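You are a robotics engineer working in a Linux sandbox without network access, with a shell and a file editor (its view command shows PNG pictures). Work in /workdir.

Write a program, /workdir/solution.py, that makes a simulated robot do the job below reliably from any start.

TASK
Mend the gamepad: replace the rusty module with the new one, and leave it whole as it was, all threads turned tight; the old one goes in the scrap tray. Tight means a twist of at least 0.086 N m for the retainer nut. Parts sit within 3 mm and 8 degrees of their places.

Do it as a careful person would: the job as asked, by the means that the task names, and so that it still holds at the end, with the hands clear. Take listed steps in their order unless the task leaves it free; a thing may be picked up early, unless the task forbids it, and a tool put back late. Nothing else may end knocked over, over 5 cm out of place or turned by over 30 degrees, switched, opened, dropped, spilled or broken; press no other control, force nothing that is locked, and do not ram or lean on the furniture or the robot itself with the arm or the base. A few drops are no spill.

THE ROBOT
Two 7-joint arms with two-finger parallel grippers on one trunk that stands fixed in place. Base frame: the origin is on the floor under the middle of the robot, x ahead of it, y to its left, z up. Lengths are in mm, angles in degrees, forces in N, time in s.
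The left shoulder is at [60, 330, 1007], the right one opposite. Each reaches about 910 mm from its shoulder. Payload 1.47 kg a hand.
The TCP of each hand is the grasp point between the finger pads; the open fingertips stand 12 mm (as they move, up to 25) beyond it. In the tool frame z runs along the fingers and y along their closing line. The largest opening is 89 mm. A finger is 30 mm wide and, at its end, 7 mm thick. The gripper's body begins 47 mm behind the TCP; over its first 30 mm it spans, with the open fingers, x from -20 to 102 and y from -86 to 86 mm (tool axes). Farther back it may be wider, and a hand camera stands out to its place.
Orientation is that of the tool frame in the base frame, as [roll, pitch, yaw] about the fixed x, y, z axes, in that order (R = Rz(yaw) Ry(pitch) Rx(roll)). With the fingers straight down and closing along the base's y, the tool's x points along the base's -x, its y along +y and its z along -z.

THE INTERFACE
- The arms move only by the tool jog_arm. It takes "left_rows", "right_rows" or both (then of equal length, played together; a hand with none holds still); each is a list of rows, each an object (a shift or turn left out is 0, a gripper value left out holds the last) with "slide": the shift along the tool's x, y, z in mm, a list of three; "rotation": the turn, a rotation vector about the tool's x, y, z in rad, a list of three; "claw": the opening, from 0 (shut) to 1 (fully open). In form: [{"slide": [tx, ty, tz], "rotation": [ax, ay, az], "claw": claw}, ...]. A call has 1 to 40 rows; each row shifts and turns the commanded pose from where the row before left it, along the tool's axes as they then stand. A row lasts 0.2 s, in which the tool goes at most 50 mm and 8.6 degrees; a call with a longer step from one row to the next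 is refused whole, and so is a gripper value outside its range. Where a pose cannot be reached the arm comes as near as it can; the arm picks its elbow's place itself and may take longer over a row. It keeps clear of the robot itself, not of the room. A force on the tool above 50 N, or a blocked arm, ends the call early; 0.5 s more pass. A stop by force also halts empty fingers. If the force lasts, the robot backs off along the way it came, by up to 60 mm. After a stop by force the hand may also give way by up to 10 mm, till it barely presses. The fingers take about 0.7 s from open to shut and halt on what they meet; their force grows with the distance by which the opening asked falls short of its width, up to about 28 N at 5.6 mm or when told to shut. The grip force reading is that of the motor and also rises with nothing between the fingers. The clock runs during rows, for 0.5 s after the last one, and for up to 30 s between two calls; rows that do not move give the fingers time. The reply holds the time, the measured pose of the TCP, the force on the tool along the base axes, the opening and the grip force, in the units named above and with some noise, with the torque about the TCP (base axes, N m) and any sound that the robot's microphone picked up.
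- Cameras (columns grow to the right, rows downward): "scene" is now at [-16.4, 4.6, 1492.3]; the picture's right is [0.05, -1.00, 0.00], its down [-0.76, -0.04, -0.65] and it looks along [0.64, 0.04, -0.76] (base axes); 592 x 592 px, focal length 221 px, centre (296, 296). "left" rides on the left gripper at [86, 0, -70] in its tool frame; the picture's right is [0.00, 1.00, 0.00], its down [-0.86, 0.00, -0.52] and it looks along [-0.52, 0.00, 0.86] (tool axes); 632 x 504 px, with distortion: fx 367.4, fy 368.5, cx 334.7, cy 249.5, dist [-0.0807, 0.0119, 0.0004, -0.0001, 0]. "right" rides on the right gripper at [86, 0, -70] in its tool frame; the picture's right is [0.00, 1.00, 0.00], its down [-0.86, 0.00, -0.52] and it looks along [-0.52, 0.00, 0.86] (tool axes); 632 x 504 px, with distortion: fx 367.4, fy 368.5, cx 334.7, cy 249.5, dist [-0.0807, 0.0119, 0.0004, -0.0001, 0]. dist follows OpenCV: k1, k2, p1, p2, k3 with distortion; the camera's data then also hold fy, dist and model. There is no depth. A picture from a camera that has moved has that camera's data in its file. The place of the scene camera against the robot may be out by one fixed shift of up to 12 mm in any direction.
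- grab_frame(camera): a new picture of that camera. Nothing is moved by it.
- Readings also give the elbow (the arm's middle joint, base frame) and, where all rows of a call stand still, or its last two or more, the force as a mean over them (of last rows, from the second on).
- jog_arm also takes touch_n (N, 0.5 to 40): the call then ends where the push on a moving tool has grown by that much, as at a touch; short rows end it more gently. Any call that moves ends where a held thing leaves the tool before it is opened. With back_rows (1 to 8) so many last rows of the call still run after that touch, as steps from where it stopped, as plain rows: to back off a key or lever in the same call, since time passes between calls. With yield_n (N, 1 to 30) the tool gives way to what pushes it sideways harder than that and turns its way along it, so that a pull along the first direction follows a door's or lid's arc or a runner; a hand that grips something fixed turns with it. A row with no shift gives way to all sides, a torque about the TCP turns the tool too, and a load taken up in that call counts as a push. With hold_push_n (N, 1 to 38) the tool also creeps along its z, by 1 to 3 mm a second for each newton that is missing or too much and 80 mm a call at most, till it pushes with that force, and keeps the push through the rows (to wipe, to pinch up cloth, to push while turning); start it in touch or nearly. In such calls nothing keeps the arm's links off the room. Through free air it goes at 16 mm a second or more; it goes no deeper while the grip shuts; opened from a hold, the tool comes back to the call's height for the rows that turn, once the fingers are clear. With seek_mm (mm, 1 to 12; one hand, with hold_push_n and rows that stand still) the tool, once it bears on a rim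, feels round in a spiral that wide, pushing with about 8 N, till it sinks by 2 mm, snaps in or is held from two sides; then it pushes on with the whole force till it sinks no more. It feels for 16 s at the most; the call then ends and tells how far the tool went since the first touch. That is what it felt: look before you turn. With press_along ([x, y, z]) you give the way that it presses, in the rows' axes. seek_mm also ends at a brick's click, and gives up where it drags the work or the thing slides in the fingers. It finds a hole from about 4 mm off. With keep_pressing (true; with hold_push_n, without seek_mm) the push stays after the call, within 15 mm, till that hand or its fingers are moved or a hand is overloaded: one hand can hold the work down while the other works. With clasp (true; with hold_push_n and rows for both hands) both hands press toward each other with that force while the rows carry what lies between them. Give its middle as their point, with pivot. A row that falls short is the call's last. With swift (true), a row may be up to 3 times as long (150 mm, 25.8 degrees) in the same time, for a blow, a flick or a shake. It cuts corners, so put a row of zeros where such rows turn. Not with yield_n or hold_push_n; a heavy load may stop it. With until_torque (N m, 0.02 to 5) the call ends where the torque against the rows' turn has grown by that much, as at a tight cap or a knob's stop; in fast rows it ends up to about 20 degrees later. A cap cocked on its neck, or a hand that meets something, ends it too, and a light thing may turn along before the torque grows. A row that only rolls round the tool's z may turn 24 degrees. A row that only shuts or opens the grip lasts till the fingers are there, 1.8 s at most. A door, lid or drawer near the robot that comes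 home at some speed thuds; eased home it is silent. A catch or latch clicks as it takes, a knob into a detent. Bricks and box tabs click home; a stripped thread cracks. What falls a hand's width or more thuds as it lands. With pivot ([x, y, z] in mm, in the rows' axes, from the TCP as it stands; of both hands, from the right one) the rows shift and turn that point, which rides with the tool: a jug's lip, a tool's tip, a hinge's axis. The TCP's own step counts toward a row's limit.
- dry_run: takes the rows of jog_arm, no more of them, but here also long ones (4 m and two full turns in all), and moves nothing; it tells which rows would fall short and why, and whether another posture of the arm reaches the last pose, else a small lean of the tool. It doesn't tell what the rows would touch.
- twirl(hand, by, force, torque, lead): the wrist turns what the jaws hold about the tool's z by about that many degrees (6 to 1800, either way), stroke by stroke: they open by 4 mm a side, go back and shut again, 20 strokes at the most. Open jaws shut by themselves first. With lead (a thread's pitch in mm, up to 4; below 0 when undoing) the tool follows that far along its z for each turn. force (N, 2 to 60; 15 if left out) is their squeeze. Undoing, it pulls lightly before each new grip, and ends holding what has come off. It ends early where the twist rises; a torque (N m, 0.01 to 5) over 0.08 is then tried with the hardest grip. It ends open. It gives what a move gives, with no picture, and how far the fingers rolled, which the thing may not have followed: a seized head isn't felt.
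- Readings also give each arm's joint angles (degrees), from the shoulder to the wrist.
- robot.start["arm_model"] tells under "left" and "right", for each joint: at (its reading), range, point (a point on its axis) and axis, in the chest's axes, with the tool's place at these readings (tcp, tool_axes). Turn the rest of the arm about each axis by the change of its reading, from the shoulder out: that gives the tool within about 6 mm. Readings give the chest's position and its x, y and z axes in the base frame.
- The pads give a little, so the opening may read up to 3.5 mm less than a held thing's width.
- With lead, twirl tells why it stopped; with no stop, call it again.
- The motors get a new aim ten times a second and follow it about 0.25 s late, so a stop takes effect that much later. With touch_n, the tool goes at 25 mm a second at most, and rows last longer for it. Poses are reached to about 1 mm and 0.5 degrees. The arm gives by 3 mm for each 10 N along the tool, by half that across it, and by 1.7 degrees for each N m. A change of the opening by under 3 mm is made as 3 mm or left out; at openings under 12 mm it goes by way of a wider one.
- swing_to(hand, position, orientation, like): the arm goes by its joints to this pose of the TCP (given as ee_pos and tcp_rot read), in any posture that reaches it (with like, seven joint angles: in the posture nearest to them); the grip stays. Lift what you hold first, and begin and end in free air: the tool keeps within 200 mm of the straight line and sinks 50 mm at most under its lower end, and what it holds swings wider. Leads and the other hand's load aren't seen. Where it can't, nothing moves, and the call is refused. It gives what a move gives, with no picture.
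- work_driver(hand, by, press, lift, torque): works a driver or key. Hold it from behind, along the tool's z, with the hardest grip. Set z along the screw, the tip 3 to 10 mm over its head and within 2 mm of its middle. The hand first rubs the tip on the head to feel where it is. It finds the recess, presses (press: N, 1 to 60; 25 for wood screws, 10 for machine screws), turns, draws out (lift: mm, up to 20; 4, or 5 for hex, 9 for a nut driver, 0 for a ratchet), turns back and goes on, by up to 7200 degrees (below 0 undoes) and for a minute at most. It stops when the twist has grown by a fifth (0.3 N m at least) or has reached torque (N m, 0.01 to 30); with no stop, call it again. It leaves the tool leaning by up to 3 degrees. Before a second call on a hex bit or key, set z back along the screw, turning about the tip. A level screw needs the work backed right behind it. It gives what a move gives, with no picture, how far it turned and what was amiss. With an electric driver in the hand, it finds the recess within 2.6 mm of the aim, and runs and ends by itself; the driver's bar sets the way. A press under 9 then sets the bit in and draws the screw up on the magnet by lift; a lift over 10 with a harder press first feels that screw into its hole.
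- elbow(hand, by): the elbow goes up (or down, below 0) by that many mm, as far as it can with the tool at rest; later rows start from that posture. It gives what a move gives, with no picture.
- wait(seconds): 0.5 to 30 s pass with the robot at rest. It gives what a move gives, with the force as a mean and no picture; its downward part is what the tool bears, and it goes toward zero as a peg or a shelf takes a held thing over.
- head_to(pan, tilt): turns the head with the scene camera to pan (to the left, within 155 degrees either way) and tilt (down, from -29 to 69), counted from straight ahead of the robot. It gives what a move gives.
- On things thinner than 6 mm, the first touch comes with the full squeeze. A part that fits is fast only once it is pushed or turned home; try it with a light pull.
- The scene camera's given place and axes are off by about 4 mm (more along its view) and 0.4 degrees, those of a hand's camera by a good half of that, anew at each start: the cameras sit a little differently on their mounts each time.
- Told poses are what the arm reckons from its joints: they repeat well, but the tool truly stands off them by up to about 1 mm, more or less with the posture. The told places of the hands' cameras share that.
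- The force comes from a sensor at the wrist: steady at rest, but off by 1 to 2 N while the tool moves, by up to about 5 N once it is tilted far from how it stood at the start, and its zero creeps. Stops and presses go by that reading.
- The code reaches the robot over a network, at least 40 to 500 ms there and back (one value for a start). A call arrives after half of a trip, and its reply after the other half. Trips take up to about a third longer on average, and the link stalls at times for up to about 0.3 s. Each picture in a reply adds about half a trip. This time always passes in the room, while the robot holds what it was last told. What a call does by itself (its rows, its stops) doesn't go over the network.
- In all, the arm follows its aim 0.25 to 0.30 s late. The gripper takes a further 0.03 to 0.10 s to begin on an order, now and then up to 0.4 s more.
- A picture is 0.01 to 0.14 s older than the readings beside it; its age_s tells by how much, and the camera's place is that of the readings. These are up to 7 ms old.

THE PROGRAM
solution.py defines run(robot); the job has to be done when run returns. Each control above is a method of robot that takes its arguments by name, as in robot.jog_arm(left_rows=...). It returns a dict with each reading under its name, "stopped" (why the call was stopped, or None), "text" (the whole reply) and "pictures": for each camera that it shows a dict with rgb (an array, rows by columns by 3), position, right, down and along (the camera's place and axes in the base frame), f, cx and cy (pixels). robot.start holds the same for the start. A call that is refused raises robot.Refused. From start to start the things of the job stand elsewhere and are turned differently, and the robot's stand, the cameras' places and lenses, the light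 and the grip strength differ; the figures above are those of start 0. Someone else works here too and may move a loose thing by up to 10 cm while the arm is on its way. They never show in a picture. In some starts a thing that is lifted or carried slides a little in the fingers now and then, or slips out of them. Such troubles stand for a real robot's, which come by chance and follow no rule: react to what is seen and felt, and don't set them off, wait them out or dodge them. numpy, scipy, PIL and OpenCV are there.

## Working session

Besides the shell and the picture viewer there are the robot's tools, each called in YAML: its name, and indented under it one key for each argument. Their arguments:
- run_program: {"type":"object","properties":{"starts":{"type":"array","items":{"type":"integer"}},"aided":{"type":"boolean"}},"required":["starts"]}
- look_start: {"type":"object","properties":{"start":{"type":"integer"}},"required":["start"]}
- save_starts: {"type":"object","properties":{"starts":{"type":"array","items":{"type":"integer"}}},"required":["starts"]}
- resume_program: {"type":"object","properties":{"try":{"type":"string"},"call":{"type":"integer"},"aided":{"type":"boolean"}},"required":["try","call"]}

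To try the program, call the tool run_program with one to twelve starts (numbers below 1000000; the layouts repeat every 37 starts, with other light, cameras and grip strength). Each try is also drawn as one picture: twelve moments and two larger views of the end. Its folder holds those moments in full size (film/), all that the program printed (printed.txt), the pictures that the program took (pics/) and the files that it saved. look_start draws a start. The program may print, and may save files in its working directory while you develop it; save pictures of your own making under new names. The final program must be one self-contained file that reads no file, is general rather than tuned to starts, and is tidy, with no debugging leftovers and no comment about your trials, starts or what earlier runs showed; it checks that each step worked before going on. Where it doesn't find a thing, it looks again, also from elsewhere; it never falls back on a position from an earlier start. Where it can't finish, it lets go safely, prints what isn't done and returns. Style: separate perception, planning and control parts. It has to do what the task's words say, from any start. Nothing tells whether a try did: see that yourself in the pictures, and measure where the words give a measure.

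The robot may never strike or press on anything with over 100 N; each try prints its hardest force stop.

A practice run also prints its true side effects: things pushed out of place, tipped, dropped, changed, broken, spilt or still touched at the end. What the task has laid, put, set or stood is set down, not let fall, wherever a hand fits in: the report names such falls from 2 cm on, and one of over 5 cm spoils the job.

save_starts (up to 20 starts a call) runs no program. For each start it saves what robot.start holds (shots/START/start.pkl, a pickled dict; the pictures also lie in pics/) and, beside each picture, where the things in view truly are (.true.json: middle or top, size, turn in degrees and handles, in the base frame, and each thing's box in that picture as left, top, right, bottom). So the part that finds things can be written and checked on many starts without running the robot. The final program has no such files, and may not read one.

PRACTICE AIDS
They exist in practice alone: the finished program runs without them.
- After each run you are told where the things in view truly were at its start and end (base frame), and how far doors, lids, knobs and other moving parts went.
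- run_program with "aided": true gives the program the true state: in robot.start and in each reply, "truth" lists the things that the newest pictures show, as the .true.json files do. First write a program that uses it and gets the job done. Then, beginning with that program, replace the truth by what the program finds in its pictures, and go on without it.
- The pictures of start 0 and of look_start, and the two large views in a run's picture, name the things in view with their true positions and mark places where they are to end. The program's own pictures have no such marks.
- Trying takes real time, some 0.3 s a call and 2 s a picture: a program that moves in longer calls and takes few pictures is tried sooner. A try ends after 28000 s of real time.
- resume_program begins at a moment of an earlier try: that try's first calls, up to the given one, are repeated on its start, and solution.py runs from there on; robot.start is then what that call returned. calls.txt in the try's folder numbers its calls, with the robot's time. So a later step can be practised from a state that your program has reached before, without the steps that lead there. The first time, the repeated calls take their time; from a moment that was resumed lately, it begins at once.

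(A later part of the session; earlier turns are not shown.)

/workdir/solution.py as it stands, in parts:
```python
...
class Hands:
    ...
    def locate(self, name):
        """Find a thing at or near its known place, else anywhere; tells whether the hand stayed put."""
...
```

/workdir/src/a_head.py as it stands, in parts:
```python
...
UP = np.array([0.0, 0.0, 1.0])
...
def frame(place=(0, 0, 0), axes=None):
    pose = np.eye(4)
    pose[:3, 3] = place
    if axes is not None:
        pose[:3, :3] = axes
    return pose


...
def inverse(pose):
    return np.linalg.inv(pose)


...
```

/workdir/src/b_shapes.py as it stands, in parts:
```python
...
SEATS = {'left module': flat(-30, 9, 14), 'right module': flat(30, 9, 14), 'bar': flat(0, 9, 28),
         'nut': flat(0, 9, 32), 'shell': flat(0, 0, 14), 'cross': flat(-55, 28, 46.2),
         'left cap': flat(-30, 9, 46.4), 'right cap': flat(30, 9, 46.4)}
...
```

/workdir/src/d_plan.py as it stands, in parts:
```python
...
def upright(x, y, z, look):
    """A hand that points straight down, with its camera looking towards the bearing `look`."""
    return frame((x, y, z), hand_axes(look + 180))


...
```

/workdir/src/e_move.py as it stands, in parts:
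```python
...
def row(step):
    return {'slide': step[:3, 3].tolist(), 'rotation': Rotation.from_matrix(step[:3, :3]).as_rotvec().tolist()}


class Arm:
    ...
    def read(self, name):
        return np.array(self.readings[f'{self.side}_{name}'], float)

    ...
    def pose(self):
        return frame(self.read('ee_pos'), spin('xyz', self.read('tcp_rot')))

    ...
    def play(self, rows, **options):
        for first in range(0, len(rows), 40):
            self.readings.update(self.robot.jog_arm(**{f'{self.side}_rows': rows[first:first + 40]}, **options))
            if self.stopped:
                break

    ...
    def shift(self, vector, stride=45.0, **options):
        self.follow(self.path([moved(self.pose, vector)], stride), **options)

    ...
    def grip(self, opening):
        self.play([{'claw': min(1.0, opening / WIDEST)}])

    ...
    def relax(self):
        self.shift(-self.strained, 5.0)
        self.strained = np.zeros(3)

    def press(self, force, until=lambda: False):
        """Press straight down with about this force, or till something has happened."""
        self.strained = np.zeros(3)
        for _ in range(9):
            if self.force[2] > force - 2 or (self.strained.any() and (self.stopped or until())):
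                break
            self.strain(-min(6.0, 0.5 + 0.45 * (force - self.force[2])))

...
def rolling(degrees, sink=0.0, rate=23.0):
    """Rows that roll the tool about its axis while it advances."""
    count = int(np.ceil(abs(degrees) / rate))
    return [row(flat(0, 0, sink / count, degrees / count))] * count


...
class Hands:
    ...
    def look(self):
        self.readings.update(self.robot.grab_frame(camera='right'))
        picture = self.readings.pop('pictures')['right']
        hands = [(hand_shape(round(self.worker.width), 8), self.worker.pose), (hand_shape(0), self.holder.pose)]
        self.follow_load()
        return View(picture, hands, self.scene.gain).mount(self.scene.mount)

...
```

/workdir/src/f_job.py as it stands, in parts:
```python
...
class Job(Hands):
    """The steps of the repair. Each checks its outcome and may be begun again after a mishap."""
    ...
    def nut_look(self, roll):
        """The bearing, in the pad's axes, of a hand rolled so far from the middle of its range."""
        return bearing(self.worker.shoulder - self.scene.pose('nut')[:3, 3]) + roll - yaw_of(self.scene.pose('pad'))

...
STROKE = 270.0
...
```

```bash
cd /workdir && cat src/d_plan.py t/dev.py mk.py lg.sh; ls runs | tail -5; ls runs/*027*/ runs/*027*/*
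```

```text
# ======================================================================================
# Planning
# ======================================================================================

WIDEST, HOVER = 89.0, 50.0
DOWN = np.diag([-1.0, 1.0, -1.0])
CAMERA = frame((86, 0, -70), spin('y', -31.2) @ spin('z', 90))

# A way to take a thing: the hand's pose in the thing's axes, its opening before, and the width it then reads.
Grip = namedtuple('Grip', 'pose opening width')


def hand_axes(side, tilt=0.0, roll=0.0):
    """Axes of a hand whose wrist leans to the bearing `side`; without roll its camera is there too."""
    return spin('z', side + 180) @ spin('y', -tilt) @ DOWN @ spin('z', roll)


def upright(x, y, z, look):
    """A hand that points straight down, with its camera looking towards the bearing `look`."""
    return frame((x, y, z), hand_axes(look + 180))


def leaning(point, side, tilt, roll=0.0, opening=0.0):
    """A leaning hand whose fingertips are lowest at the point."""
    axes = hand_axes(side, tilt, roll)
    corners = np.c_[box(15.5, opening / 2 + 6.5), np.full(4, fingertip(opening))] @ axes.T
    return frame(point - corners[corners[:, 2] < corners[:, 2].min() + 0.3].mean(0), axes)


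GRIPS = {'left cap': Grip(upright(0, 0, 31.5, 320), 30, 18.9), 'right cap': Grip(upright(0, 0, 31.5, 218), 30, 18.9),
         'cross': Grip(upright(0, 0, 27.5, 315), 32, 21),
         'shell': Grip(leaning((6, 18, 5.6), 0, 27, 180, 58.5), 72, 58.5),
         'nut': Grip(upright(0, 0, 27.5, 180), 24, 16), 'bar': Grip(upright(0, 0, 26.2, 180), 28, 18),
         'module': Grip(upright(0, 0, 31, 180), 29, 20)}

# Where the left hand bears on the pad while a part is pulled; for the shell it bears on a stick.
ON_SHELL = leaning((0, -6, 46), 270, 58, -90)
HOLDS = {'left cap': ON_SHELL, 'right cap': ON_SHELL, 'cross': ON_SHELL,
         'shell': frame((-30, 9, 54), hand_axes(232, 75, 180)) @ frame((15.5, 0, -17)),
         'left module': leaning((-65, -24, 12.2), 260, 45, -90), 'right module': leaning((65, -24, 12.2), 280, 45, -90)}


def grip_for(name):
    return GRIPS.get(name) or GRIPS[kind(name)]


def stances(seats):
    """Every (side, pose in the pad's axes, opening) that a hand takes up to work at these seats."""
    for seat in seats:
        if seat in HOLDS:
            yield 'left', HOLDS[seat], 0
        yield 'right', SEATS[seat] @ grip_for(seat).pose, grip_for(seat).opening
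        if seat == 'nut':
            for look in (240, 300, 360):
                yield 'right', SEATS[seat] @ upright(0, 0, 28, look), 24


def wrist_roll(pose, shoulder):
    """Roll of the hand from 0 to 360; the wrist's stop lies where the camera faces the shoulder."""
    return -bearing(carry(inverse(pose), shoulder)) % 360


def slack(pose, shoulder):
    """How much farther the arm could stretch than it has to for this pose."""
    x, y, z = carry(inverse(pose), shoulder)
    return 640 - np.hypot(np.hypot(x, y) - 76, z + 247)


def glide(start, goal, roll, stride):
    """Poses along a straight line, with about that much roll on the way; also the exact roll."""
    turn = start[:3, :3].T @ goal[:3, :3]
    axis = np.cross(UP, turn[:, 2])
    tilt = np.arctan2(length(axis), turn[2, 2])
    swing = axis / (length(axis) + 1e-12) * tilt
    twist = roll + wrap(yaw_of(Rotation.from_rotvec(-swing).as_matrix() @ turn) - roll)
    shift = goal[:3, 3] - start[:3, 3]
    count = int(np.ceil(max(length(shift) / stride, np.hypot(np.degrees(tilt), twist) / 8.4, 1)))
    shares = np.arange(1, count + 1) / count
    return [frame(start[:3, 3] + share * shift,
                  start[:3, :3] @ Rotation.from_rotvec(share * swing).as_matrix() @ spin('z', share * twist))
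            for share in shares], twist


def path(start, joint, shoulder, goals, stride):
    """Poses through the goals, a row apart, rolling the way that the last joint allows."""
    poses = [start]
    for goal in goals:
        roll = joint + 175 + wrap(wrist_roll(poses[-1], shoulder) - joint - 175)
        ahead = wrist_roll(goal, shoulder) - roll
        if abs(joint + wrap(ahead)) < 165:
            ahead = wrap(ahead)
        legs, twist = glide(poses[-1], goal, ahead, stride)
        poses += legs + legs[-1:]
        joint += twist
    return poses


class Space:
    """The heights that a hand and its load have to clear."""

    def __init__(self, scene, but=(), cloud=np.empty((0, 3)), margin=10, floor=0):
        heights = np.zeros(CELLS, np.float32)
        solids = [carry(pose, np.vstack(solid[:2])) for shape, pose in scene.things(*but) for solid in shape.solids]
        for points in sorted(solids, key=lambda points: points[:, 2].max()):
            outline = cv2.convexHull(np.c_[cells(points)[::-1]].astype(np.int32))
            cv2.fillConvexPoly(heights, outline, points[:, 2].max() - scene.top + 5 + margin / 2)
        np.maximum.at(heights, cells(cloud), cloud[:, 2] - scene.top + 15)
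        self.heights = scene.top + np.maximum(floor, grown(np.maximum(heights, grown(scene.heights, 12)), margin))

    def clears(self, points):
        return bool((points[:, 2] > self.heights[cells(points)] - 4).all())

    def route(self, start, goal, swept):
        """Up, across as low as is clear, and down; `swept` gives clouds of points for a way across."""
        for height in np.arange(min(start[2, 3], goal[2, 3]), 1200, 15):
            rise, fall = (moved(pose, max(0.0, height - pose[2, 3]) * UP) for pose in (start, goal))
            if all(map(self.clears, swept(rise, fall))):
                return [rise] * int(height > start[2, 3] + 1) + [fall] * int(height > goal[2, 3] + 1) + [goal]
        raise Trouble('no clear way was found')


class Planner:
    """Chooses grips and places, and keeps free the room that later steps need."""

    MARGINS = (13, 9, 5)

    def __init__(self, scene, shoulders):
        self.scene, self.shoulders, self.claims = scene, shoulders, {}

    def suits(self, pose, opening, space, side='right', spare=15):
        """Whether a hand can stand at the pose and come down to it."""
        shoulder = self.shoulders[side]
        return (spare < min(slack(pose, shoulder), slack(moved(pose, 70 * UP), shoulder)) < 380
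                and abs(wrist_roll(pose, shoulder) - 180) < 150 and space.clears(arm_points(pose, opening, shoulder)))

    def workable(self, pad, seats, space, spare=8):
        return all(self.suits(pad @ pose, opening, space, side, spare) for side, pose, opening in stances(seats))

    def places(self, name, rests, margin, price, claims=()):
        """Poses for a thing on free bench, cheapest first; `rests` lists (cost, pose over the origin)."""
        scene, shape = self.scene, self.scene.shape(name)
        inland = CELL * ndimage.distance_transform_edt(scene.extent)
        free = scene.bare & (inland > 14) & (Space(scene, [name], margin=0).heights < scene.top + 1)
        height = carry(rests[0][1], shape.corners)[:, 2].max()
        for cloud in claims:
            free[cells(cloud[cloud[:, 2] < scene.top + height + 15])] = False
        room = CELL * ndimage.distance_transform_edt(free)
        spots = np.argwhere(room[::3, ::3] > margin) * 3 * CELL + CORNER
        found = []
        for cost, rest in rests:
            outline = carry(rest, shape.points[::1 + len(shape.points) // 150])[:, :2]
            fitting = spots[room[cells(spots[:, None] + outline)].min(1) > margin]
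            risks = 3 * np.maximum(0, 60 - inland[cells(fitting[:, None] + outline)].min(1))
            found += [(cost + risk + price(spot), spot, rest) for spot, risk in zip(fitting, risks)]
        return (moved(rest, (*spot, scene.top)) for _, spot, rest in sorted(found, key=lambda place: place[0]))

    def work_pose(self, seats, but=()):
        """A place and turn of the pad where both hands can get at it, with its front to the robot."""
        now = self.scene.pose('pad')
        facing = wrap(bearing(-now[:2, 3]) - 270)
        rests = [(3 * abs(turn), flat(0, 0, 0, facing + turn)) for turn in range(-20, 51, 10)]

        def price(spot):
            return 0.3 * length(spot - now[:2, 3]) + abs(length(spot - self.shoulders['right'][:2]) - 560)

        for margin in self.MARGINS:
            space = Space(self.scene, ['pad', *but], margin=margin)
            for pose in self.places('pad', rests, margin + 5, price):
                if self.workable(pose, seats, space, 8 + margin):
                    return pose
        raise Trouble('there is no room to work on the pad')

    def claim_work(self, pad):
        hands = [carry(pad @ pose, hand_points(opening)) for _, pose, opening in stances(SEATS)]
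        self.claims['pad'] = np.vstack(hands + [carry(pad, BODY.points)])

    def claim(self, name, pose):
        """Keep a part's place free, and the room for the hand that will come back for it."""
        grip = grip_for(name)
        self.claims[name] = np.vstack([carry(pose @ grip.pose, hand_points(grip.opening)),
                                       carry(pose, KINDS[kind(name)][0].points)])

    def parking(self, name, grip, next_grips, rest=np.eye(4), cloud=np.empty((0, 3))):
        """A free place near the pad where this grip can set the thing down, and one of the next can take it."""
        pad, shoulder = self.scene.pose('pad')[:2, 3], self.shoulders['right'][:2]
        yaw = bearing(self.scene.pose(name)[:3, :3] @ rest[0, :3])
        rests = [(0.5 * abs(turn), flat(0, 0, 0, yaw + turn) @ rest) for turn in range(-180, 180, 20)]
        claims = [points for owner, points in self.claims.items() if owner != name] + [cloud * (1, 1, 0)]

        def price(spot):
            return length(spot - pad) + abs(length(spot - shoulder) - (740 if name == 'shell' else 540))

        for margin in self.MARGINS:
            space = Space(self.scene, [name], np.vstack([cloud + 22 * heading(turn) for turn in (0, 120, 240)]), margin)
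            for pose in self.places(name, rests, margin + 5, price, claims):
                if all(any(self.suits(pose @ one.pose, one.opening, space) for one in grips)
                       for grips in ([grip], next_grips)):
                    return pose
        raise Trouble(f'there is no room to set the {name} down')

    def choose(self, name, grips, hand):
        """The grip that suits with least lean and least roll from where the hand is, or None."""
        pose, shoulder = self.scene.pose(name), self.shoulders['right']

        def cost(grip):
            goal = pose @ grip.pose
            roll = abs(wrist_roll(goal, shoulder) - wrist_roll(hand, shoulder))
            return np.degrees(np.arccos(min(1, -goal[2, 2]))) + 0.1 * roll + 2 * grip.width - 50 * (grip is grips[0])

        for margin in self.MARGINS:
            space = Space(self.scene, [name], margin=margin)
            for grip in sorted(grips, key=cost):
                if self.suits(pose @ grip.pose, grip.opening, space):
                    return grip
        return None

    def drop_point(self, grip):
        """A pose for the old module on the floor of the tray, leaning no more than the reach asks for."""
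        tray, shoulder = self.scene.pose('tray'), self.shoulders['right']
        space = Space(self.scene, ['tray', 'old module'])
        for tilt in (0, 8, 16, 24):
            for x, turn in ((x, turn) for x in (0, -14, 14) for turn in (90, 270, 0, 180)):
                lean = Rotation.from_rotvec(np.radians(tilt) * heading(bearing(shoulder - tray[:3, 3]) + 90))
                pose = tray @ flat(x, 0, 4 + tilt / 4, turn)
                pose[:3, :3] = lean.as_matrix() @ pose[:3, :3]
                if self.suits(pose @ grip.pose, grip.opening, space):
                    return pose
        raise Trouble('the tray is out of reach')


def turns(name):
    """The turns about its upright that leave a thing looking the same."""
    return [flat(0, 0, 0, turn) for turn in range(0, 360, KINDS[kind(name)][2] or 30)]


def standing_grips(name, height=0.0):
    """Grips on a thing that stands on the bench, the usual one first."""
    if name in ('pad', 'shell'):
        usual = grip_for('shell')
        poses = [usual.pose, leaning((-6, 18, 5.6), 180, 27, 180, 58.5), upright(0, 18, 36, 0), upright(0, 18, 36, 180)]
        return [usual._replace(pose=moved(pose, height * UP)) for pose in poses]
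    return [grip_for(name)._replace(pose=turn @ grip_for(name).pose) for turn in turns(name)]


def low_grips():
    """Grips on a lying module, across or along its stick, with the hand leaning or not."""
    return [Grip(inverse(ON_ITS_SIDE) @ leaning((x, 0, 1.5), side, tilt, roll, width), width + 12, width)
            for side, width, x in ((0, 20, 0), (180, 20, 0), (90, 40, 13), (270, 40, 13))
            for tilt, roll in ((0, 0), (20, 0), (20, 180), (35, 0), (35, 180), (45, 180), (55, 180))]


def tipping_grips():
    """Grips on a lying module that still clear the bench once it has been tipped upright."""
    return [Grip(inverse(ON_ITS_SIDE) @ leaning((x, 0, 1.5), 0, tilt, roll, 20), 32, 20)
            for x, tilt, roll in ((9, 55, 180), (16.5, 35, 0))]
import pickle, time, traceback, sys, os, inspect
RESUME=None; STOP=None
#CONFIG
class Spy:
    def __init__(s,robot,n): s._r=robot; s.n=n; s.start=robot.start; s.Refused=robot.Refused; s.f=open('log.txt','w')
    def log(s,*a): print(*a,file=s.f,flush=True)
    def __getattr__(s,name):
        fn=getattr(s._r,name)
        def call(**k):
            who='>'.join([f.function for f in inspect.stack(0)[1:9] if f.function not in('play','follow','run','<lambda>','<listcomp>','<module>','dev_run','_run_code','_run_module_as_main')][:4][::-1])
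            r=fn(**k); s.n+=1; s.last=r
            if name=='grab_frame': s.log(s.n,who,'PIC'); return r
            h='left' if 'left_rows' in k or k.get('hand')=='left' else 'right'
            x=[l for l in r['text'].split('\n') if not l.startswith(('stopped in','left_','right_','t:','chest','head','left joints','right joints'))]
            s.log(s.n,who,h[0].upper(),'t',r['t'],r.get(h+'_ee_pos'),'F',r.get(h+'_wrist_force'),'Mz',r[h+'_moment'][2],'w',r[h+'_width'],('STOP '+r['stopped'][:70]) if r['stopped'] else '',*x,('q '+str([round(q) for q in r[h+'_joint angles']])) if 'travel' in who else '')
            return r
        return call
def dev_run(robot):
    state=pickle.load(open(RESUME,'rb')) if RESUME else None
    spy=Spy(robot,state['n'] if state else 0)
    if state: spy.start={**state['readings'],**robot.start}
    job=Job(spy); first=0
    if state:
        job.scene.__dict__.update(state['scene']); job.planner.claims=state['claims']; first=state['k']
        job.scene.fitted={n:RUSTY_MODULE if r else KINDS[kind(n)][0] for n,r in state['fitted']}
        job.__dict__.update(state['job']); job.holding=HOLDS[state['holding']] if state['holding'] else None
    acc=Scene.accept
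    def accept(self,name,pose,share):
        old=self.loose.get(name); spy.log('    see',name,pose[:3,3].round(1),round(yaw_of(pose),1),'share',round(share,2),'' if old is None else (pose[:3,3]-old[:3,3]).round(1)); return acc(self,name,pose,share)
    Scene.accept=accept
    globals()['LOG']=spy.log
    steps=job.steps()
    for k in range(first,len(steps) if STOP is None else STOP):
        text,step=steps[k]; spy.log('=====',k,text,'call',spy.n)
        pickle.dump(dict(n=spy.n,k=k,readings={a:b for a,b in job.readings.items() if a!='pictures'},scene={a:b for a,b in job.scene.__dict__.items() if a!='fitted'},
            fitted=[(n,sh is RUSTY_MODULE) for n,sh in job.scene.fitted.items()],claims=job.planner.claims,holding=next((n for n,h in HOLDS.items() if h is job.holding),None),
            job={a:b for a,b in job.__dict__.items() if a not in('robot','readings','worker','holder','scene','planner','load','holding')}),open(f'ck{k}.pkl','wb'))
        try: getattr(job,'persist',lambda s:s())(step)
        except Exception as e:
            spy.log(traceback.format_exc()); print('FAILED step',k,text,repr(e)); spy.grab_frame(camera='right'); spy.grab_frame(camera='scene'); return
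    spy.log('mount',job.scene.mount.round(2),'top',job.scene.top)
    k=len(steps) if STOP is None else STOP
    pickle.dump(dict(n=spy.n,k=k,readings={a:b for a,b in job.readings.items() if a!='pictures'},scene={a:b for a,b in job.scene.__dict__.items() if a!='fitted'},
            fitted=[(n,sh is RUSTY_MODULE) for n,sh in job.scene.fitted.items()],claims=job.planner.claims,holding=next((n for n,h in HOLDS.items() if h is job.holding),None),
            job={a:b for a,b in job.__dict__.items() if a not in('robot','readings','worker','holder','scene','planner','load','holding')}),open(f'ck{k}.pkl','wb'))
    spy.log('=====',k,'end call',spy.n); print('done to step',k)
run=dev_run
"""mk.py [run:step] [stop] [extra.py]: dev build"""
import sys,glob,pickle
parts=[open(f).read().rstrip('\n') for f in sorted(glob.glob('/workdir/src/?_*.py'))]
cfg=''
for a in sys.argv[1:]:
    if ':' in a:
        r,k=a.split(':'); d=glob.glob(f'/workdir/runs/{r}*' if '_' not in r else f'/workdir/runs/{r}')[0]; f=f'{d}/ck{k}.pkl'; cfg+=f'RESUME={f!r}\n'; print('resume',d.split('/')[-1],'call',pickle.load(open(f,'rb'))['n'])
    elif a.isdigit(): cfg+=f'STOP={a}\n'
    else: cfg+=open(a).read()+'\n'
parts.append(open('/workdir/t/dev.py').read().replace('#CONFIG',cfg))
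open('/workdir/solution.py','w').write('\n\n\n'.join(parts)+'\n'); compile(open('/workdir/solution.py').read(),'solution.py','exec')
#!/bin/bash
# lg.sh run [from-step]
f=$(ls -d /workdir/runs/$1* | head -1)/log.txt
awk -v k="${2:--1}" -v e="${3:-99}" '/^=====/{on=($2>=k && $2<=e)} on' $f | sed -E 's/STOP stopped in row ([0-9]+) \([a-z]+ hand\): the force on the tool changed.*/TOUCH/; s/^([0-9]+) [a-z_>]*>([a-z_]+>[a-z_]+) /\1 \2 /' | grep -v 'PIC$' | cut -c1-${W:-170}
023_start0
024_start0
025_start0
026_start0
027_start0
runs/027_start0/calls.txt
runs/027_start0/ck12.pkl
runs/027_start0/ck13.pkl
runs/027_start0/ck14.pkl
runs/027_start0/ck15.pkl
runs/027_start0/film.png
runs/027_start0/log.txt
runs/027_start0/printed.txt
runs/027_start0/solution.py

runs/027_start0/:
calls.txt
ck12.pkl
ck13.pkl
ck14.pkl
ck15.pkl
film
film.png
log.txt
pics
printed.txt
solution.py

runs/027_start0/film:
00_99s.png
01_122s.png
02_148s.png
03_167s.png
04_197s.png
05_232s.png
06_274s.png
07_325s.png
08_387s.png
09_436s.png
10_520s.png
11_601s.png

runs/027_start0/pics:
257_right.json
257_right.png
264_right.json
264_right.png
278_right.json
278_right.png
280_right.json
280_right.png
286_right.json
286_right.png
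295_right.json
295_right.png
298_right.json
298_right.png
300_right.json
300_right.png
305_right.json
305_right.png
319_right.json
319_right.png
329_right.json
329_right.png
338_right.json
338_right.png
348_right.json
348_right.png
353_right.json
353_right.png
```

```bash
cd /workdir && cat mont.py; python3 mont.py v/a.png runs/027_start0/pics/{264,278,286,298,300,305,329,348,353}_right.png -c 3 -s 0.8; cat runs/027_start0/calls.txt | tail -50 | cut -c1-200
```

```text
import sys,cv2,numpy as np
def mont(files,out,cols=2,rot=False,scale=1.0,crop=None):
    ims=[]
    for f in files:
        im=cv2.imread(f) if isinstance(f,str) else f
        if crop: im=im[crop[1]:crop[3],crop[0]:crop[2]]
        if rot: im=im[::-1,::-1]
        if scale!=1: im=cv2.resize(im,None,fx=scale,fy=scale,interpolation=cv2.INTER_CUBIC if scale>1 else cv2.INTER_AREA)
        im=np.ascontiguousarray(im)
        if isinstance(f,str): cv2.putText(im,f.split('/')[-1][:-4],(3,14),0,0.45,(0,255,255),1)
        ims.append(im)
    H=max(i.shape[0] for i in ims);W=max(i.shape[1] for i in ims)
    rows=(len(ims)+cols-1)//cols
    M=np.zeros((rows*H,cols*W,3),np.uint8)
    for k,i in enumerate(ims): M[k//cols*H:k//cols*H+i.shape[0],k%cols*W:k%cols*W+i.shape[1]]=i
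    cv2.imwrite(out,M)
if __name__=='__main__':
    import argparse
    a=argparse.ArgumentParser();a.add_argument('out');a.add_argument('files',nargs='+');a.add_argument('-c',type=int,default=2);a.add_argument('-r',action='store_true');a.add_argument('-s',type=float,default=1);a.add_argument('-k',type=int,nargs=4)
    a=a.parse_args();mont(a.files,a.out,a.c,a.r,a.s,a.k)
254 493.3 s jog_arm
255 494.5 s jog_arm
256 495.8 s jog_arm
257 502.9 s jog_arm
258 503.1 s grab_frame
259 505.3 s jog_arm
260 506.4 s jog_arm
261 507.6 s jog_arm
262 508.7 s jog_arm
263 509.8 s jog_arm
264 511.7 s jog_arm
265 512.8 s jog_arm
266 520.2 s jog_arm
267 521.3 s jog_arm
268 522.5 s jog_arm
269 526.4 s jog_arm
270 530.1 s jog_arm
271 530.3 s grab_frame
272 531.9 s jog_arm
273 533.1 s jog_arm
274 537.4 s jog_arm
275 541.2 s jog_arm
276 542.3 s jog_arm
277 543.5 s jog_arm
278 547.8 s jog_arm
279 551.5 s jog_arm
280 551.7 s grab_frame
281 552.9 s jog_arm
282 554.1 s jog_arm
283 558.4 s jog_arm
284 562.2 s jog_arm
285 563.3 s jog_arm
286 564.5 s jog_arm
287 568.9 s jog_arm
288 572.6 s jog_arm
289 572.8 s grab_frame
290 574.0 s jog_arm
291 575.1 s jog_arm
292 579.1 s jog_arm
293 582.9 s jog_arm
294 584.0 s jog_arm
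295 585.1 s jog_arm
296 589.2 s jog_arm
297 593.0 s jog_arm
298 593.2 s grab_frame
299 594.4 s jog_arm
300 595.6 s jog_arm
301 599.2 s jog_arm
302 600.5 s jog_arm
303 600.7 s grab_frame
```

View /workdir/v/a.png

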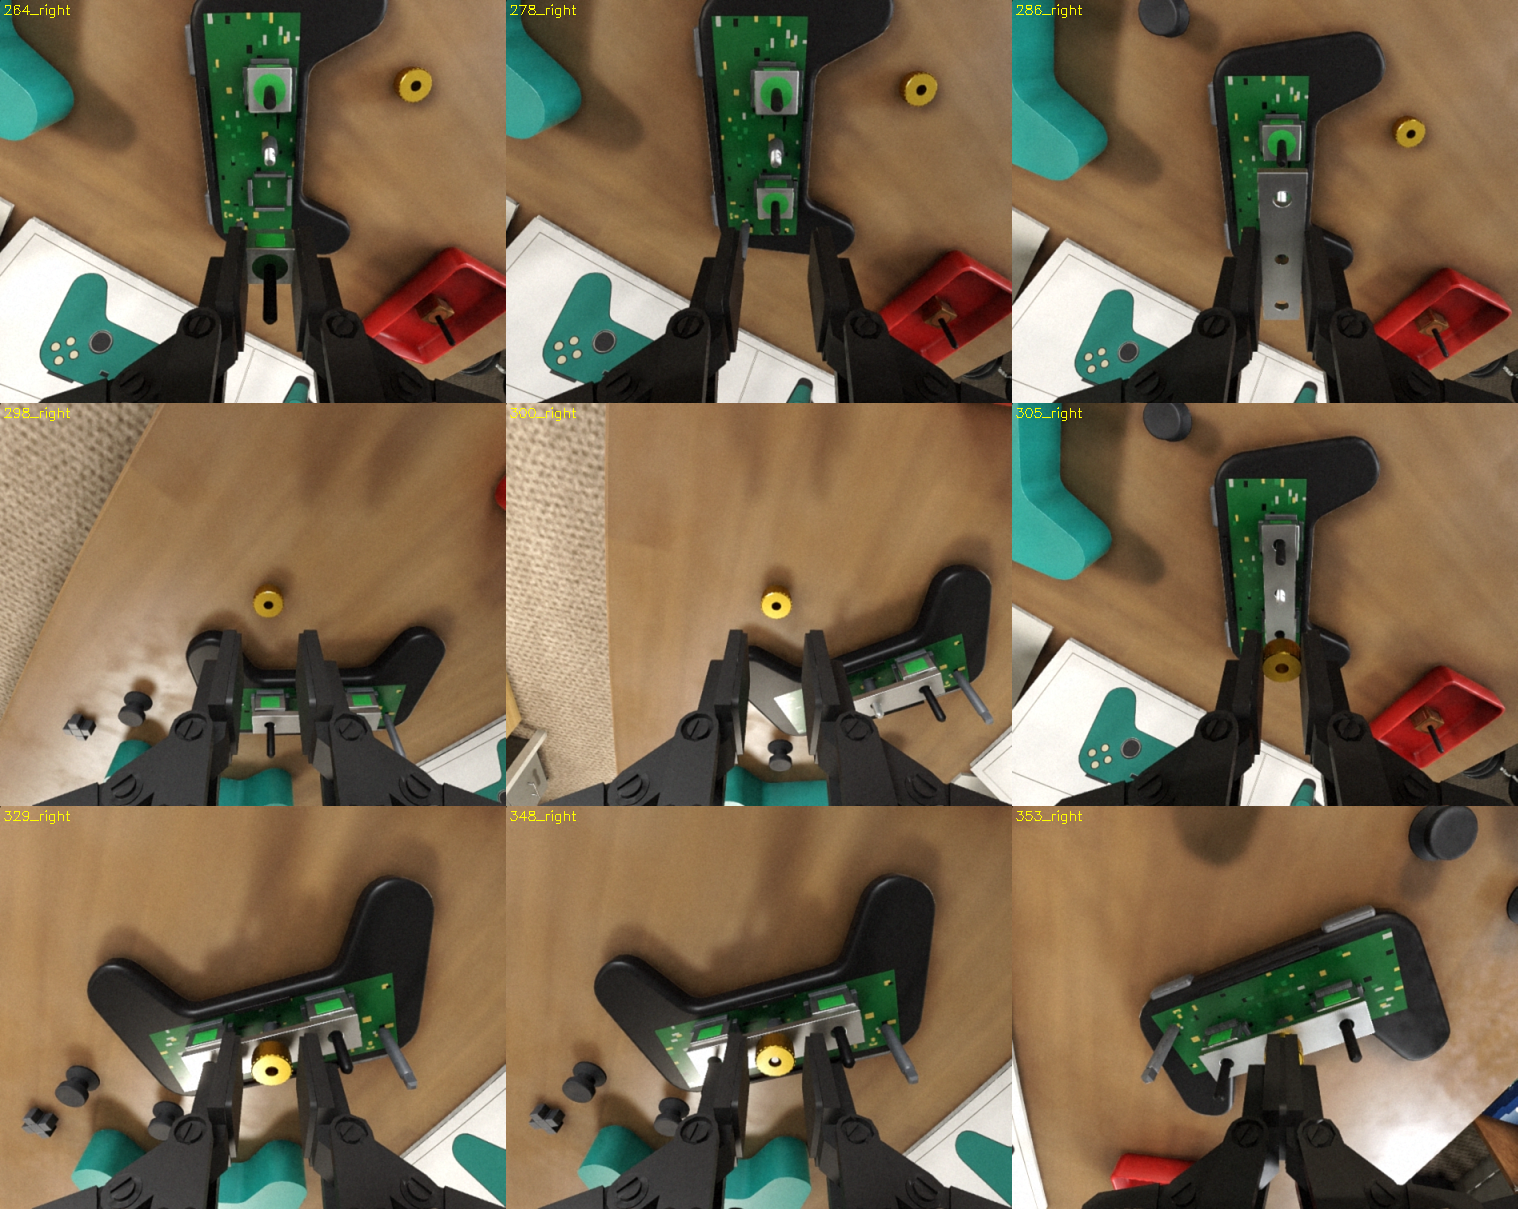

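```bash
cd /workdir && cat > t/x1.py <<'EOF'
def x_screw(self):
    w=self.worker
    start=self.scene.pose('pad') @ SEATS['nut'] @ upright(0,0,29,self.nut_look(STROKE/2) if 'nut' in self.scene.loose else 0)
    w.play([row(inverse(w.pose) @ frame(start[:3,3],w.pose[:3,:3]))])
    w.grip(0); w.press(10)
    tot=0
    for k in range(40):
        w.play(rolling(10,0.03,5)+[{},{}]); tot+=10
        LOG('   ',tot,w.read('moment'),w.read('tcp_rot'))
        if abs(w.read('moment')[2])>0.13 or tot>=270: break
    for k in range(4):
        w.play(rolling(3,0,3)+[{},{}]); tot+=3
        LOG('   ',tot,w.read('moment'),w.read('tcp_rot'))
        if abs(w.read('moment')[2])>0.2: break
    w.grip(24); w.relax(); w.shift(40*UP); self.look()
Job.screw_on=x_screw
EOF
python3 mk.py 027:14 15 t/x1.py
```

```text
resume 027_start0 call 249
```

resume_program:
  try: "027_start0"
  call: 298

```text
start 0: the program ran to its end; ended at 648 s after 38 calls; force stops 0; side effects: none; picture: runs/028_start0/film.png
truly, at the start (base frame, mm): gamepad body middle [634.0, -49.0, 766.0], turned -58.0 degrees; module middle [783.0, -92.0, 750.0], turned -171.0 degrees; top shell middle [634.0, -49.0, 770.0], turned -58.0 degrees; direction cross middle [629.0, 13.0, 791.0], turned -58.0 degrees; thumb cap middle [626.0, -19.0, 795.0], turned -58.0 degrees; thumb cap middle [658.0, -70.0, 795.0], turned -58.0 degrees; scrap tray top [503.0, 95.0, 744.0], turned -124.0 degrees; scrap tray middle [503.0, 95.0, 751.0], turned -124.0 degrees; leaflet middle [727.0, 197.0, 873.0], turned -45.0 degrees
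truly, at the end (base frame, mm): gamepad body middle [626.0, -63.0, 766.0], turned -93.0 degrees; retainer bar middle [636.0, -63.0, 770.0], turned -93.0 degrees; module middle [637.0, -33.0, 774.0], turned 177.0 degrees; module middle [634.0, -93.0, 774.0], turned -93.0 degrees; retainer nut middle [635.0, -63.0, 777.0], turned 14.0 degrees; top shell middle [760.0, -172.0, 756.0], turned -114.0 degrees; thumb cap middle [640.0, -197.0, 748.0], turned -95.0 degrees; thumb cap middle [688.0, -159.0, 748.0], turned -94.0 degrees; rusty module middle [506.0, 92.0, 764.0], turned 146.0 degrees; scrap tray top [503.0, 95.0, 744.0], turned -124.0 degrees; scrap tray middle [503.0, 95.0, 751.0], turned -124.0 degrees; leaflet middle [727.0, 197.0, 873.0], turned -45.0 degrees; leaflet middle [1037.0, -108.0, 873.0], turned 135.0 degrees
done to step 15
```

```bash
cd /workdir; ./lg.sh 028; cat runs/028_start0/printed.txt | tail
```

```text
===== 14 screw the nut on call 249
250 x_screw R t 594.2 [634.4, -63.7, 801.5] F [-0.2, -0.3, 0.2] Mz -0.01 w 23.7  
251 x_screw>grip R t 595.4 [634.4, -63.5, 801.5] F [0.0, 0.6, 0.0] Mz -0.01 w 16.6  
252 strain>shift R t 596.7 [634.4, -63.4, 801.5] F [-4.6, -1.6, 8.3] Mz 0.0 w 16.6  
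253 x_screw R t 598.2 [634.5, -63.4, 801.5] F [-4.5, -2.0, 8.6] Mz 0.0 w 16.6  
    10 [-0.08  0.05  0.  ] [179.9   0.  150.2]
254 x_screw R t 599.7 [634.5, -63.3, 801.5] F [-4.5, -1.5, 8.2] Mz 0.01 w 16.6  
    20 [-0.12  0.04  0.01] [1.799e+02 1.000e-01 1.402e+02]
255 x_screw R t 601.3 [634.6, -63.3, 801.4] F [-4.2, -1.6, 8.8] Mz 0.01 w 16.6  
    30 [-0.09  0.14  0.01] [1.799e+02 1.000e-01 1.300e+02]
256 x_screw R t 602.8 [634.7, -63.2, 801.4] F [-4.2, -1.6, 8.4] Mz 0.0 w 16.6  
    40 [-0.09  0.15  0.  ] [1.799e+02 1.000e-01 1.203e+02]
257 x_screw R t 604.4 [634.7, -63.2, 801.4] F [-4.4, -2.2, 8.2] Mz 0.01 w 16.6  
    50 [-0.06  0.12  0.01] [1.799e+02 1.000e-01 1.101e+02]
258 x_screw R t 605.9 [634.8, -63.2, 801.4] F [-4.9, -2.0, 8.2] Mz 0.01 w 16.6  
    60 [-0.06  0.1   0.01] [179.8  -0.2 100.2]
259 x_screw R t 607.5 [634.8, -63.2, 801.3] F [-2.3, -1.0, 7.1] Mz 0.01 w 16.6  
    70 [-0.07  0.13  0.01] [179.8  -0.2  90. ]
260 x_screw R t 609.0 [634.9, -63.2, 801.3] F [-2.2, -1.0, 7.0] Mz 0.0 w 16.6  
    80 [-0.11  0.12  0.  ] [179.9  -0.3  80.1]
261 x_screw R t 610.5 [634.9, -63.2, 801.3] F [-2.0, -1.1, 7.1] Mz 0.01 w 16.6  
    90 [-0.1   0.13  0.01] [179.8  -0.4  70.2]
262 x_screw R t 612.0 [635.0, -63.1, 801.1] F [-2.8, -1.0, 7.0] Mz 0.0 w 16.6  
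    100 [-0.11 -0.08  0.  ] [-179.9   -0.4   59.9]
263 x_screw R t 613.6 [635.0, -63.2, 801.1] F [-2.5, -0.7, 6.8] Mz 0.01 w 16.6  
    110 [-0.07  0.07  0.01] [-180.    -0.6   50.3]
264 x_screw R t 615.1 [635.0, -63.2, 801.0] F [-2.5, -0.9, 7.0] Mz 0.01 w 16.6  
    120 [-0.07  0.07  0.01] [-179.8   -0.6   40.1]
265 x_screw R t 616.6 [635.1, -63.1, 801.0] F [-2.2, -1.3, 6.9] Mz 0.01 w 16.6  
    130 [-0.06  0.07  0.01] [-179.9   -0.4   29.8]
266 x_screw R t 618.2 [635.1, -63.1, 800.9] F [-2.4, -1.0, 7.0] Mz 0.01 w 16.6  
    140 [-0.13  0.05  0.01] [-179.8   -0.4   20.2]
267 x_screw R t 619.8 [635.2, -63.2, 800.9] F [-2.4, -1.1, 7.1] Mz 0.01 w 16.6  
    150 [-0.09  0.08  0.01] [-179.7   -0.3   10.1]
268 x_screw R t 621.3 [635.2, -63.2, 800.9] F [-2.7, -1.2, 7.4] Mz 0.01 w 16.6  
    160 [-0.12  0.06  0.01] [-179.7   -0.2    0.2]
269 x_screw R t 622.8 [635.3, -63.2, 800.8] F [-2.5, -0.9, 7.2] Mz 0.0 w 16.6  
    170 [-0.14  0.07  0.  ] [-179.6   -0.2   -9.8]
270 x_screw R t 624.4 [635.3, -63.2, 800.8] F [-2.5, -1.1, 7.6] Mz 0.01 w 16.6  
    180 [-0.09  0.09  0.01] [-1.796e+02 -1.000e-01 -1.990e+01]
271 x_screw R t 626.0 [635.2, -63.3, 800.7] F [-2.5, -0.9, 7.3] Mz 0.02 w 16.6  
    190 [-0.11  0.1   0.02] [-179.5   -0.2  -30. ]
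272 x_screw R t 627.5 [635.2, -63.3, 800.7] F [-2.1, -0.9, 7.5] Mz 0.01 w 16.6  
    200 [-0.11  0.09  0.01] [-179.5    0.   -39.7]
273 x_screw R t 629.0 [635.2, -63.3, 800.7] F [-2.1, -0.9, 7.2] Mz 0.02 w 16.6  
    210 [-0.14  0.06  0.02] [-179.5    0.2  -50. ]
274 x_screw R t 630.6 [635.2, -63.3, 800.6] F [-2.4, -1.0, 7.3] Mz -0.01 w 16.6  
    220 [-0.07  0.08 -0.01] [-1.797e+02  1.000e-01 -6.010e+01]
275 x_screw R t 632.1 [635.3, -63.4, 800.5] F [-2.3, -0.8, 7.7] Mz 0.0 w 16.6  
    230 [-0.09  0.1   0.  ] [-1.796e+02  1.000e-01 -6.990e+01]
276 x_screw R t 633.6 [635.3, -63.4, 800.4] F [-2.8, -1.1, 7.4] Mz 0.01 w 16.6  
    240 [-0.09 -0.04  0.01] [-179.8    0.2  -79.8]
277 x_screw R t 635.2 [635.2, -63.4, 800.4] F [-1.6, -0.5, 5.4] Mz 0.01 w 16.6  
    250 [-0.05  0.06  0.01] [-179.7    0.3  -89.9]
278 x_screw R t 636.7 [635.2, -63.4, 800.3] F [-1.5, -0.3, 5.7] Mz 0.01 w 16.6  
    260 [-0.07  0.03  0.01] [-179.8    0.4 -100. ]
279 x_screw R t 638.2 [635.1, -63.4, 800.3] F [-0.9, -0.4, 5.8] Mz 0.02 w 16.6  
    270 [-0.05  0.08  0.02] [-179.8    0.5 -109.7]
280 x_screw R t 639.5 [635.1, -63.4, 800.2] F [-1.5, -0.4, 6.2] Mz 0.01 w 16.6  
    273 [-0.07  0.02  0.01] [-179.9    0.5 -112.9]
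281 x_screw R t 640.9 [635.1, -63.4, 800.2] F [-1.2, -0.1, 6.0] Mz 0.02 w 16.6  
    276 [-0.05  0.09  0.02] [-179.9    0.6 -115.9]
282 x_screw R t 642.2 [635.1, -63.3, 800.1] F [-2.4, -0.3, 5.8] Mz 0.02 w 16.6  
    279 [-0.06 -0.01  0.02] [-179.9    0.3 -119. ]
283 x_screw R t 643.6 [635.1, -63.3, 800.1] F [-1.7, -0.6, 5.8] Mz 0.03 w 16.6  
    282 [-0.07  0.06  0.03] [-179.9    0.4 -121.7]
284 x_screw>grip R t 645.2 [635.1, -63.3, 800.1] F [-0.3, 0.3, 0.3] Mz -0.01 w 24.1  
285 relax>shift R t 646.5 [634.9, -63.8, 800.7] F [-0.2, 0.3, 0.0] Mz 0.0 w 24.1  
286 x_screw>shift R t 647.6 [634.3, -63.2, 841.7] F [-0.1, 0.3, 0.2] Mz 0.0 w 24.1  
mount [-0.27  0.58 -1.63 -0.14 -0.05  0.08] top 739.9
===== 15 end call 287
done to step 15
```

```bash
cd /workdir && tail -5 runs/028_start0/calls.txt; cat > t/x1.py <<'EOF'
def x_screw(self):
    w=self.worker
    start=self.scene.pose('pad') @ SEATS['nut'] @ upright(0,0,29,0)
    w.play(rolling(-280))
    w.play([row(inverse(w.pose) @ frame(start[:3,3],w.pose[:3,:3]))])
    w.grip(0); w.press(14)
    tot=0
    for k in range(44):
        w.play(rolling(6,0.013,3)+[{},{}]); tot+=6
        LOG('   ',tot,w.read('moment'),w.read('tcp_rot'))
        if abs(w.read('moment')[2])>0.17 or tot>=270: break
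    w.play([{}]*5)
    w.grip(24); w.relax(); w.shift(40*UP); self.locate('pad')
Job.screw_on=x_screw
EOF
python3 mk.py 028:15 15 t/x1.py; sed -i 's/^RESUME=.*ck15.pkl.*/RESUME="\/workdir\/runs\/027_start0\/ck14.pkl"/' solution.py; grep -n ^RESUME solution.py
```

```text
332 643.6 s jog_arm
333 645.2 s jog_arm
334 646.5 s jog_arm
335 647.6 s jog_arm
336 647.9 s grab_frame
resume 028_start0 call 287
1424:RESUME=None; STOP=None
1425:RESUME="/workdir/runs/027_start0/ck14.pkl"
```

resume_program:
  try: "028_start0"
  call: 334

```text
start 0: the program ran to its end; ended at 677 s after 21 calls; force stops 0; side effects: none; picture: runs/029_start0/film.png
truly, at the start (base frame, mm): gamepad body middle [634.0, -49.0, 766.0], turned -58.0 degrees; module middle [783.0, -92.0, 750.0], turned -171.0 degrees; top shell middle [634.0, -49.0, 770.0], turned -58.0 degrees; direction cross middle [629.0, 13.0, 791.0], turned -58.0 degrees; thumb cap middle [626.0, -19.0, 795.0], turned -58.0 degrees; thumb cap middle [658.0, -70.0, 795.0], turned -58.0 degrees; scrap tray top [503.0, 95.0, 744.0], turned -124.0 degrees; scrap tray middle [503.0, 95.0, 751.0], turned -124.0 degrees; leaflet middle [727.0, 197.0, 873.0], turned -45.0 degrees
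truly, at the end (base frame, mm): gamepad body middle [626.0, -63.0, 766.0], turned -93.0 degrees; retainer bar middle [636.0, -64.0, 770.0], turned -95.0 degrees; module middle [637.0, -33.0, 774.0], turned 177.0 degrees; module middle [634.0, -93.0, 774.0], turned -93.0 degrees; retainer nut middle [635.0, -63.0, 777.0], turned -15.0 degrees; top shell middle [760.0, -172.0, 756.0], turned -114.0 degrees; direction cross middle [665.0, -256.0, 745.0], turned -94.0 degrees; thumb cap middle [640.0, -197.0, 748.0], turned -95.0 degrees; rusty module middle [506.0, 92.0, 764.0], turned 146.0 degrees; scrap tray top [503.0, 95.0, 744.0], turned -124.0 degrees; scrap tray middle [503.0, 95.0, 751.0], turned -124.0 degrees; leaflet middle [727.0, 197.0, 873.0], turned -45.0 degrees; leaflet middle [1037.0, -108.0, 873.0], turned 135.0 degrees
done to step 15
```

```bash
cd /workdir && ./lg.sh 029 | grep -v '^    [0-9]'
```

```text
===== 14 screw the nut on call 249
250 x_screw R t 649.9 [634.6, -64.3, 801.1] F [-0.5, 0.7, 0.4] Mz -0.02 w 24.1  
251 x_screw R t 650.9 [634.2, -62.9, 801.2] F [-0.3, 0.3, 0.0] Mz -0.01 w 24.1  
252 x_screw>grip R t 652.0 [634.3, -63.0, 801.2] F [0.0, 0.4, 0.0] Mz 0.0 w 16.6  
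253 strain>shift R t 653.3 [634.3, -62.9, 801.2] F [-5.3, -2.3, 9.8] Mz 0.0 w 16.6  
254 strain>shift R t 654.5 [634.3, -62.9, 801.1] F [-5.6, -2.1, 13.0] Mz 0.01 w 16.6  
255 x_screw R t 656.0 [634.4, -62.8, 801.1] F [-3.2, -1.0, 12.2] Mz 0.05 w 16.6  
256 x_screw R t 657.6 [634.3, -62.7, 800.9] F [-3.5, -1.4, 12.3] Mz 0.06 w 16.6  
257 x_screw R t 659.1 [634.5, -62.5, 800.9] F [-2.4, -0.9, 10.6] Mz 0.11 w 16.6  
258 x_screw R t 660.7 [634.7, -62.5, 800.3] F [-3.0, -0.9, 10.8] Mz 0.09 w 16.6  
259 x_screw R t 662.2 [635.0, -62.7, 799.8] F [-2.1, -0.8, 9.5] Mz 0.04 w 16.6  
260 x_screw R t 663.8 [635.2, -62.7, 799.3] F [-1.2, -0.1, 8.9] Mz 0.05 w 16.6  
261 x_screw R t 665.3 [635.2, -63.1, 798.6] F [-0.8, 0.2, 7.8] Mz 0.02 w 16.3  
262 x_screw R t 666.8 [635.2, -62.9, 798.2] F [-0.9, 0.5, 7.5] Mz 0.0 w 15.9  
263 x_screw R t 668.4 [635.3, -62.7, 798.2] F [1.5, 1.0, 6.4] Mz 0.14 w 15.9  
264 x_screw R t 669.9 [635.3, -62.6, 798.1] F [1.7, 1.2, 6.1] Mz 0.17 w 15.9  
265 x_screw R t 671.4 [635.3, -62.5, 798.0] F [1.6, 0.5, 6.5] Mz 0.18 w 16.3  
266 x_screw R t 673.2 [635.3, -62.5, 798.0] F [1.5, 0.7, 6.4] Mz 0.11 w 16.3  
267 x_screw>grip R t 674.7 [635.3, -62.5, 798.0] F [-0.1, 0.3, 0.2] Mz -0.01 w 24.1  
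268 relax>shift R t 676.0 [634.5, -62.7, 800.9] F [-0.2, 0.3, -0.1] Mz -0.01 w 24.1  
269 x_screw>shift R t 677.2 [635.3, -63.2, 841.4] F [-0.1, 0.1, 0.1] Mz -0.01 w 24.1  
    see pad [626.4 -62.  739.9] -93.7 share 0.72 [0.6 0.9 0. ]
mount [-0.27  0.58 -1.63 -0.14 -0.05  0.08] top 739.9
===== 15 end call 270
```

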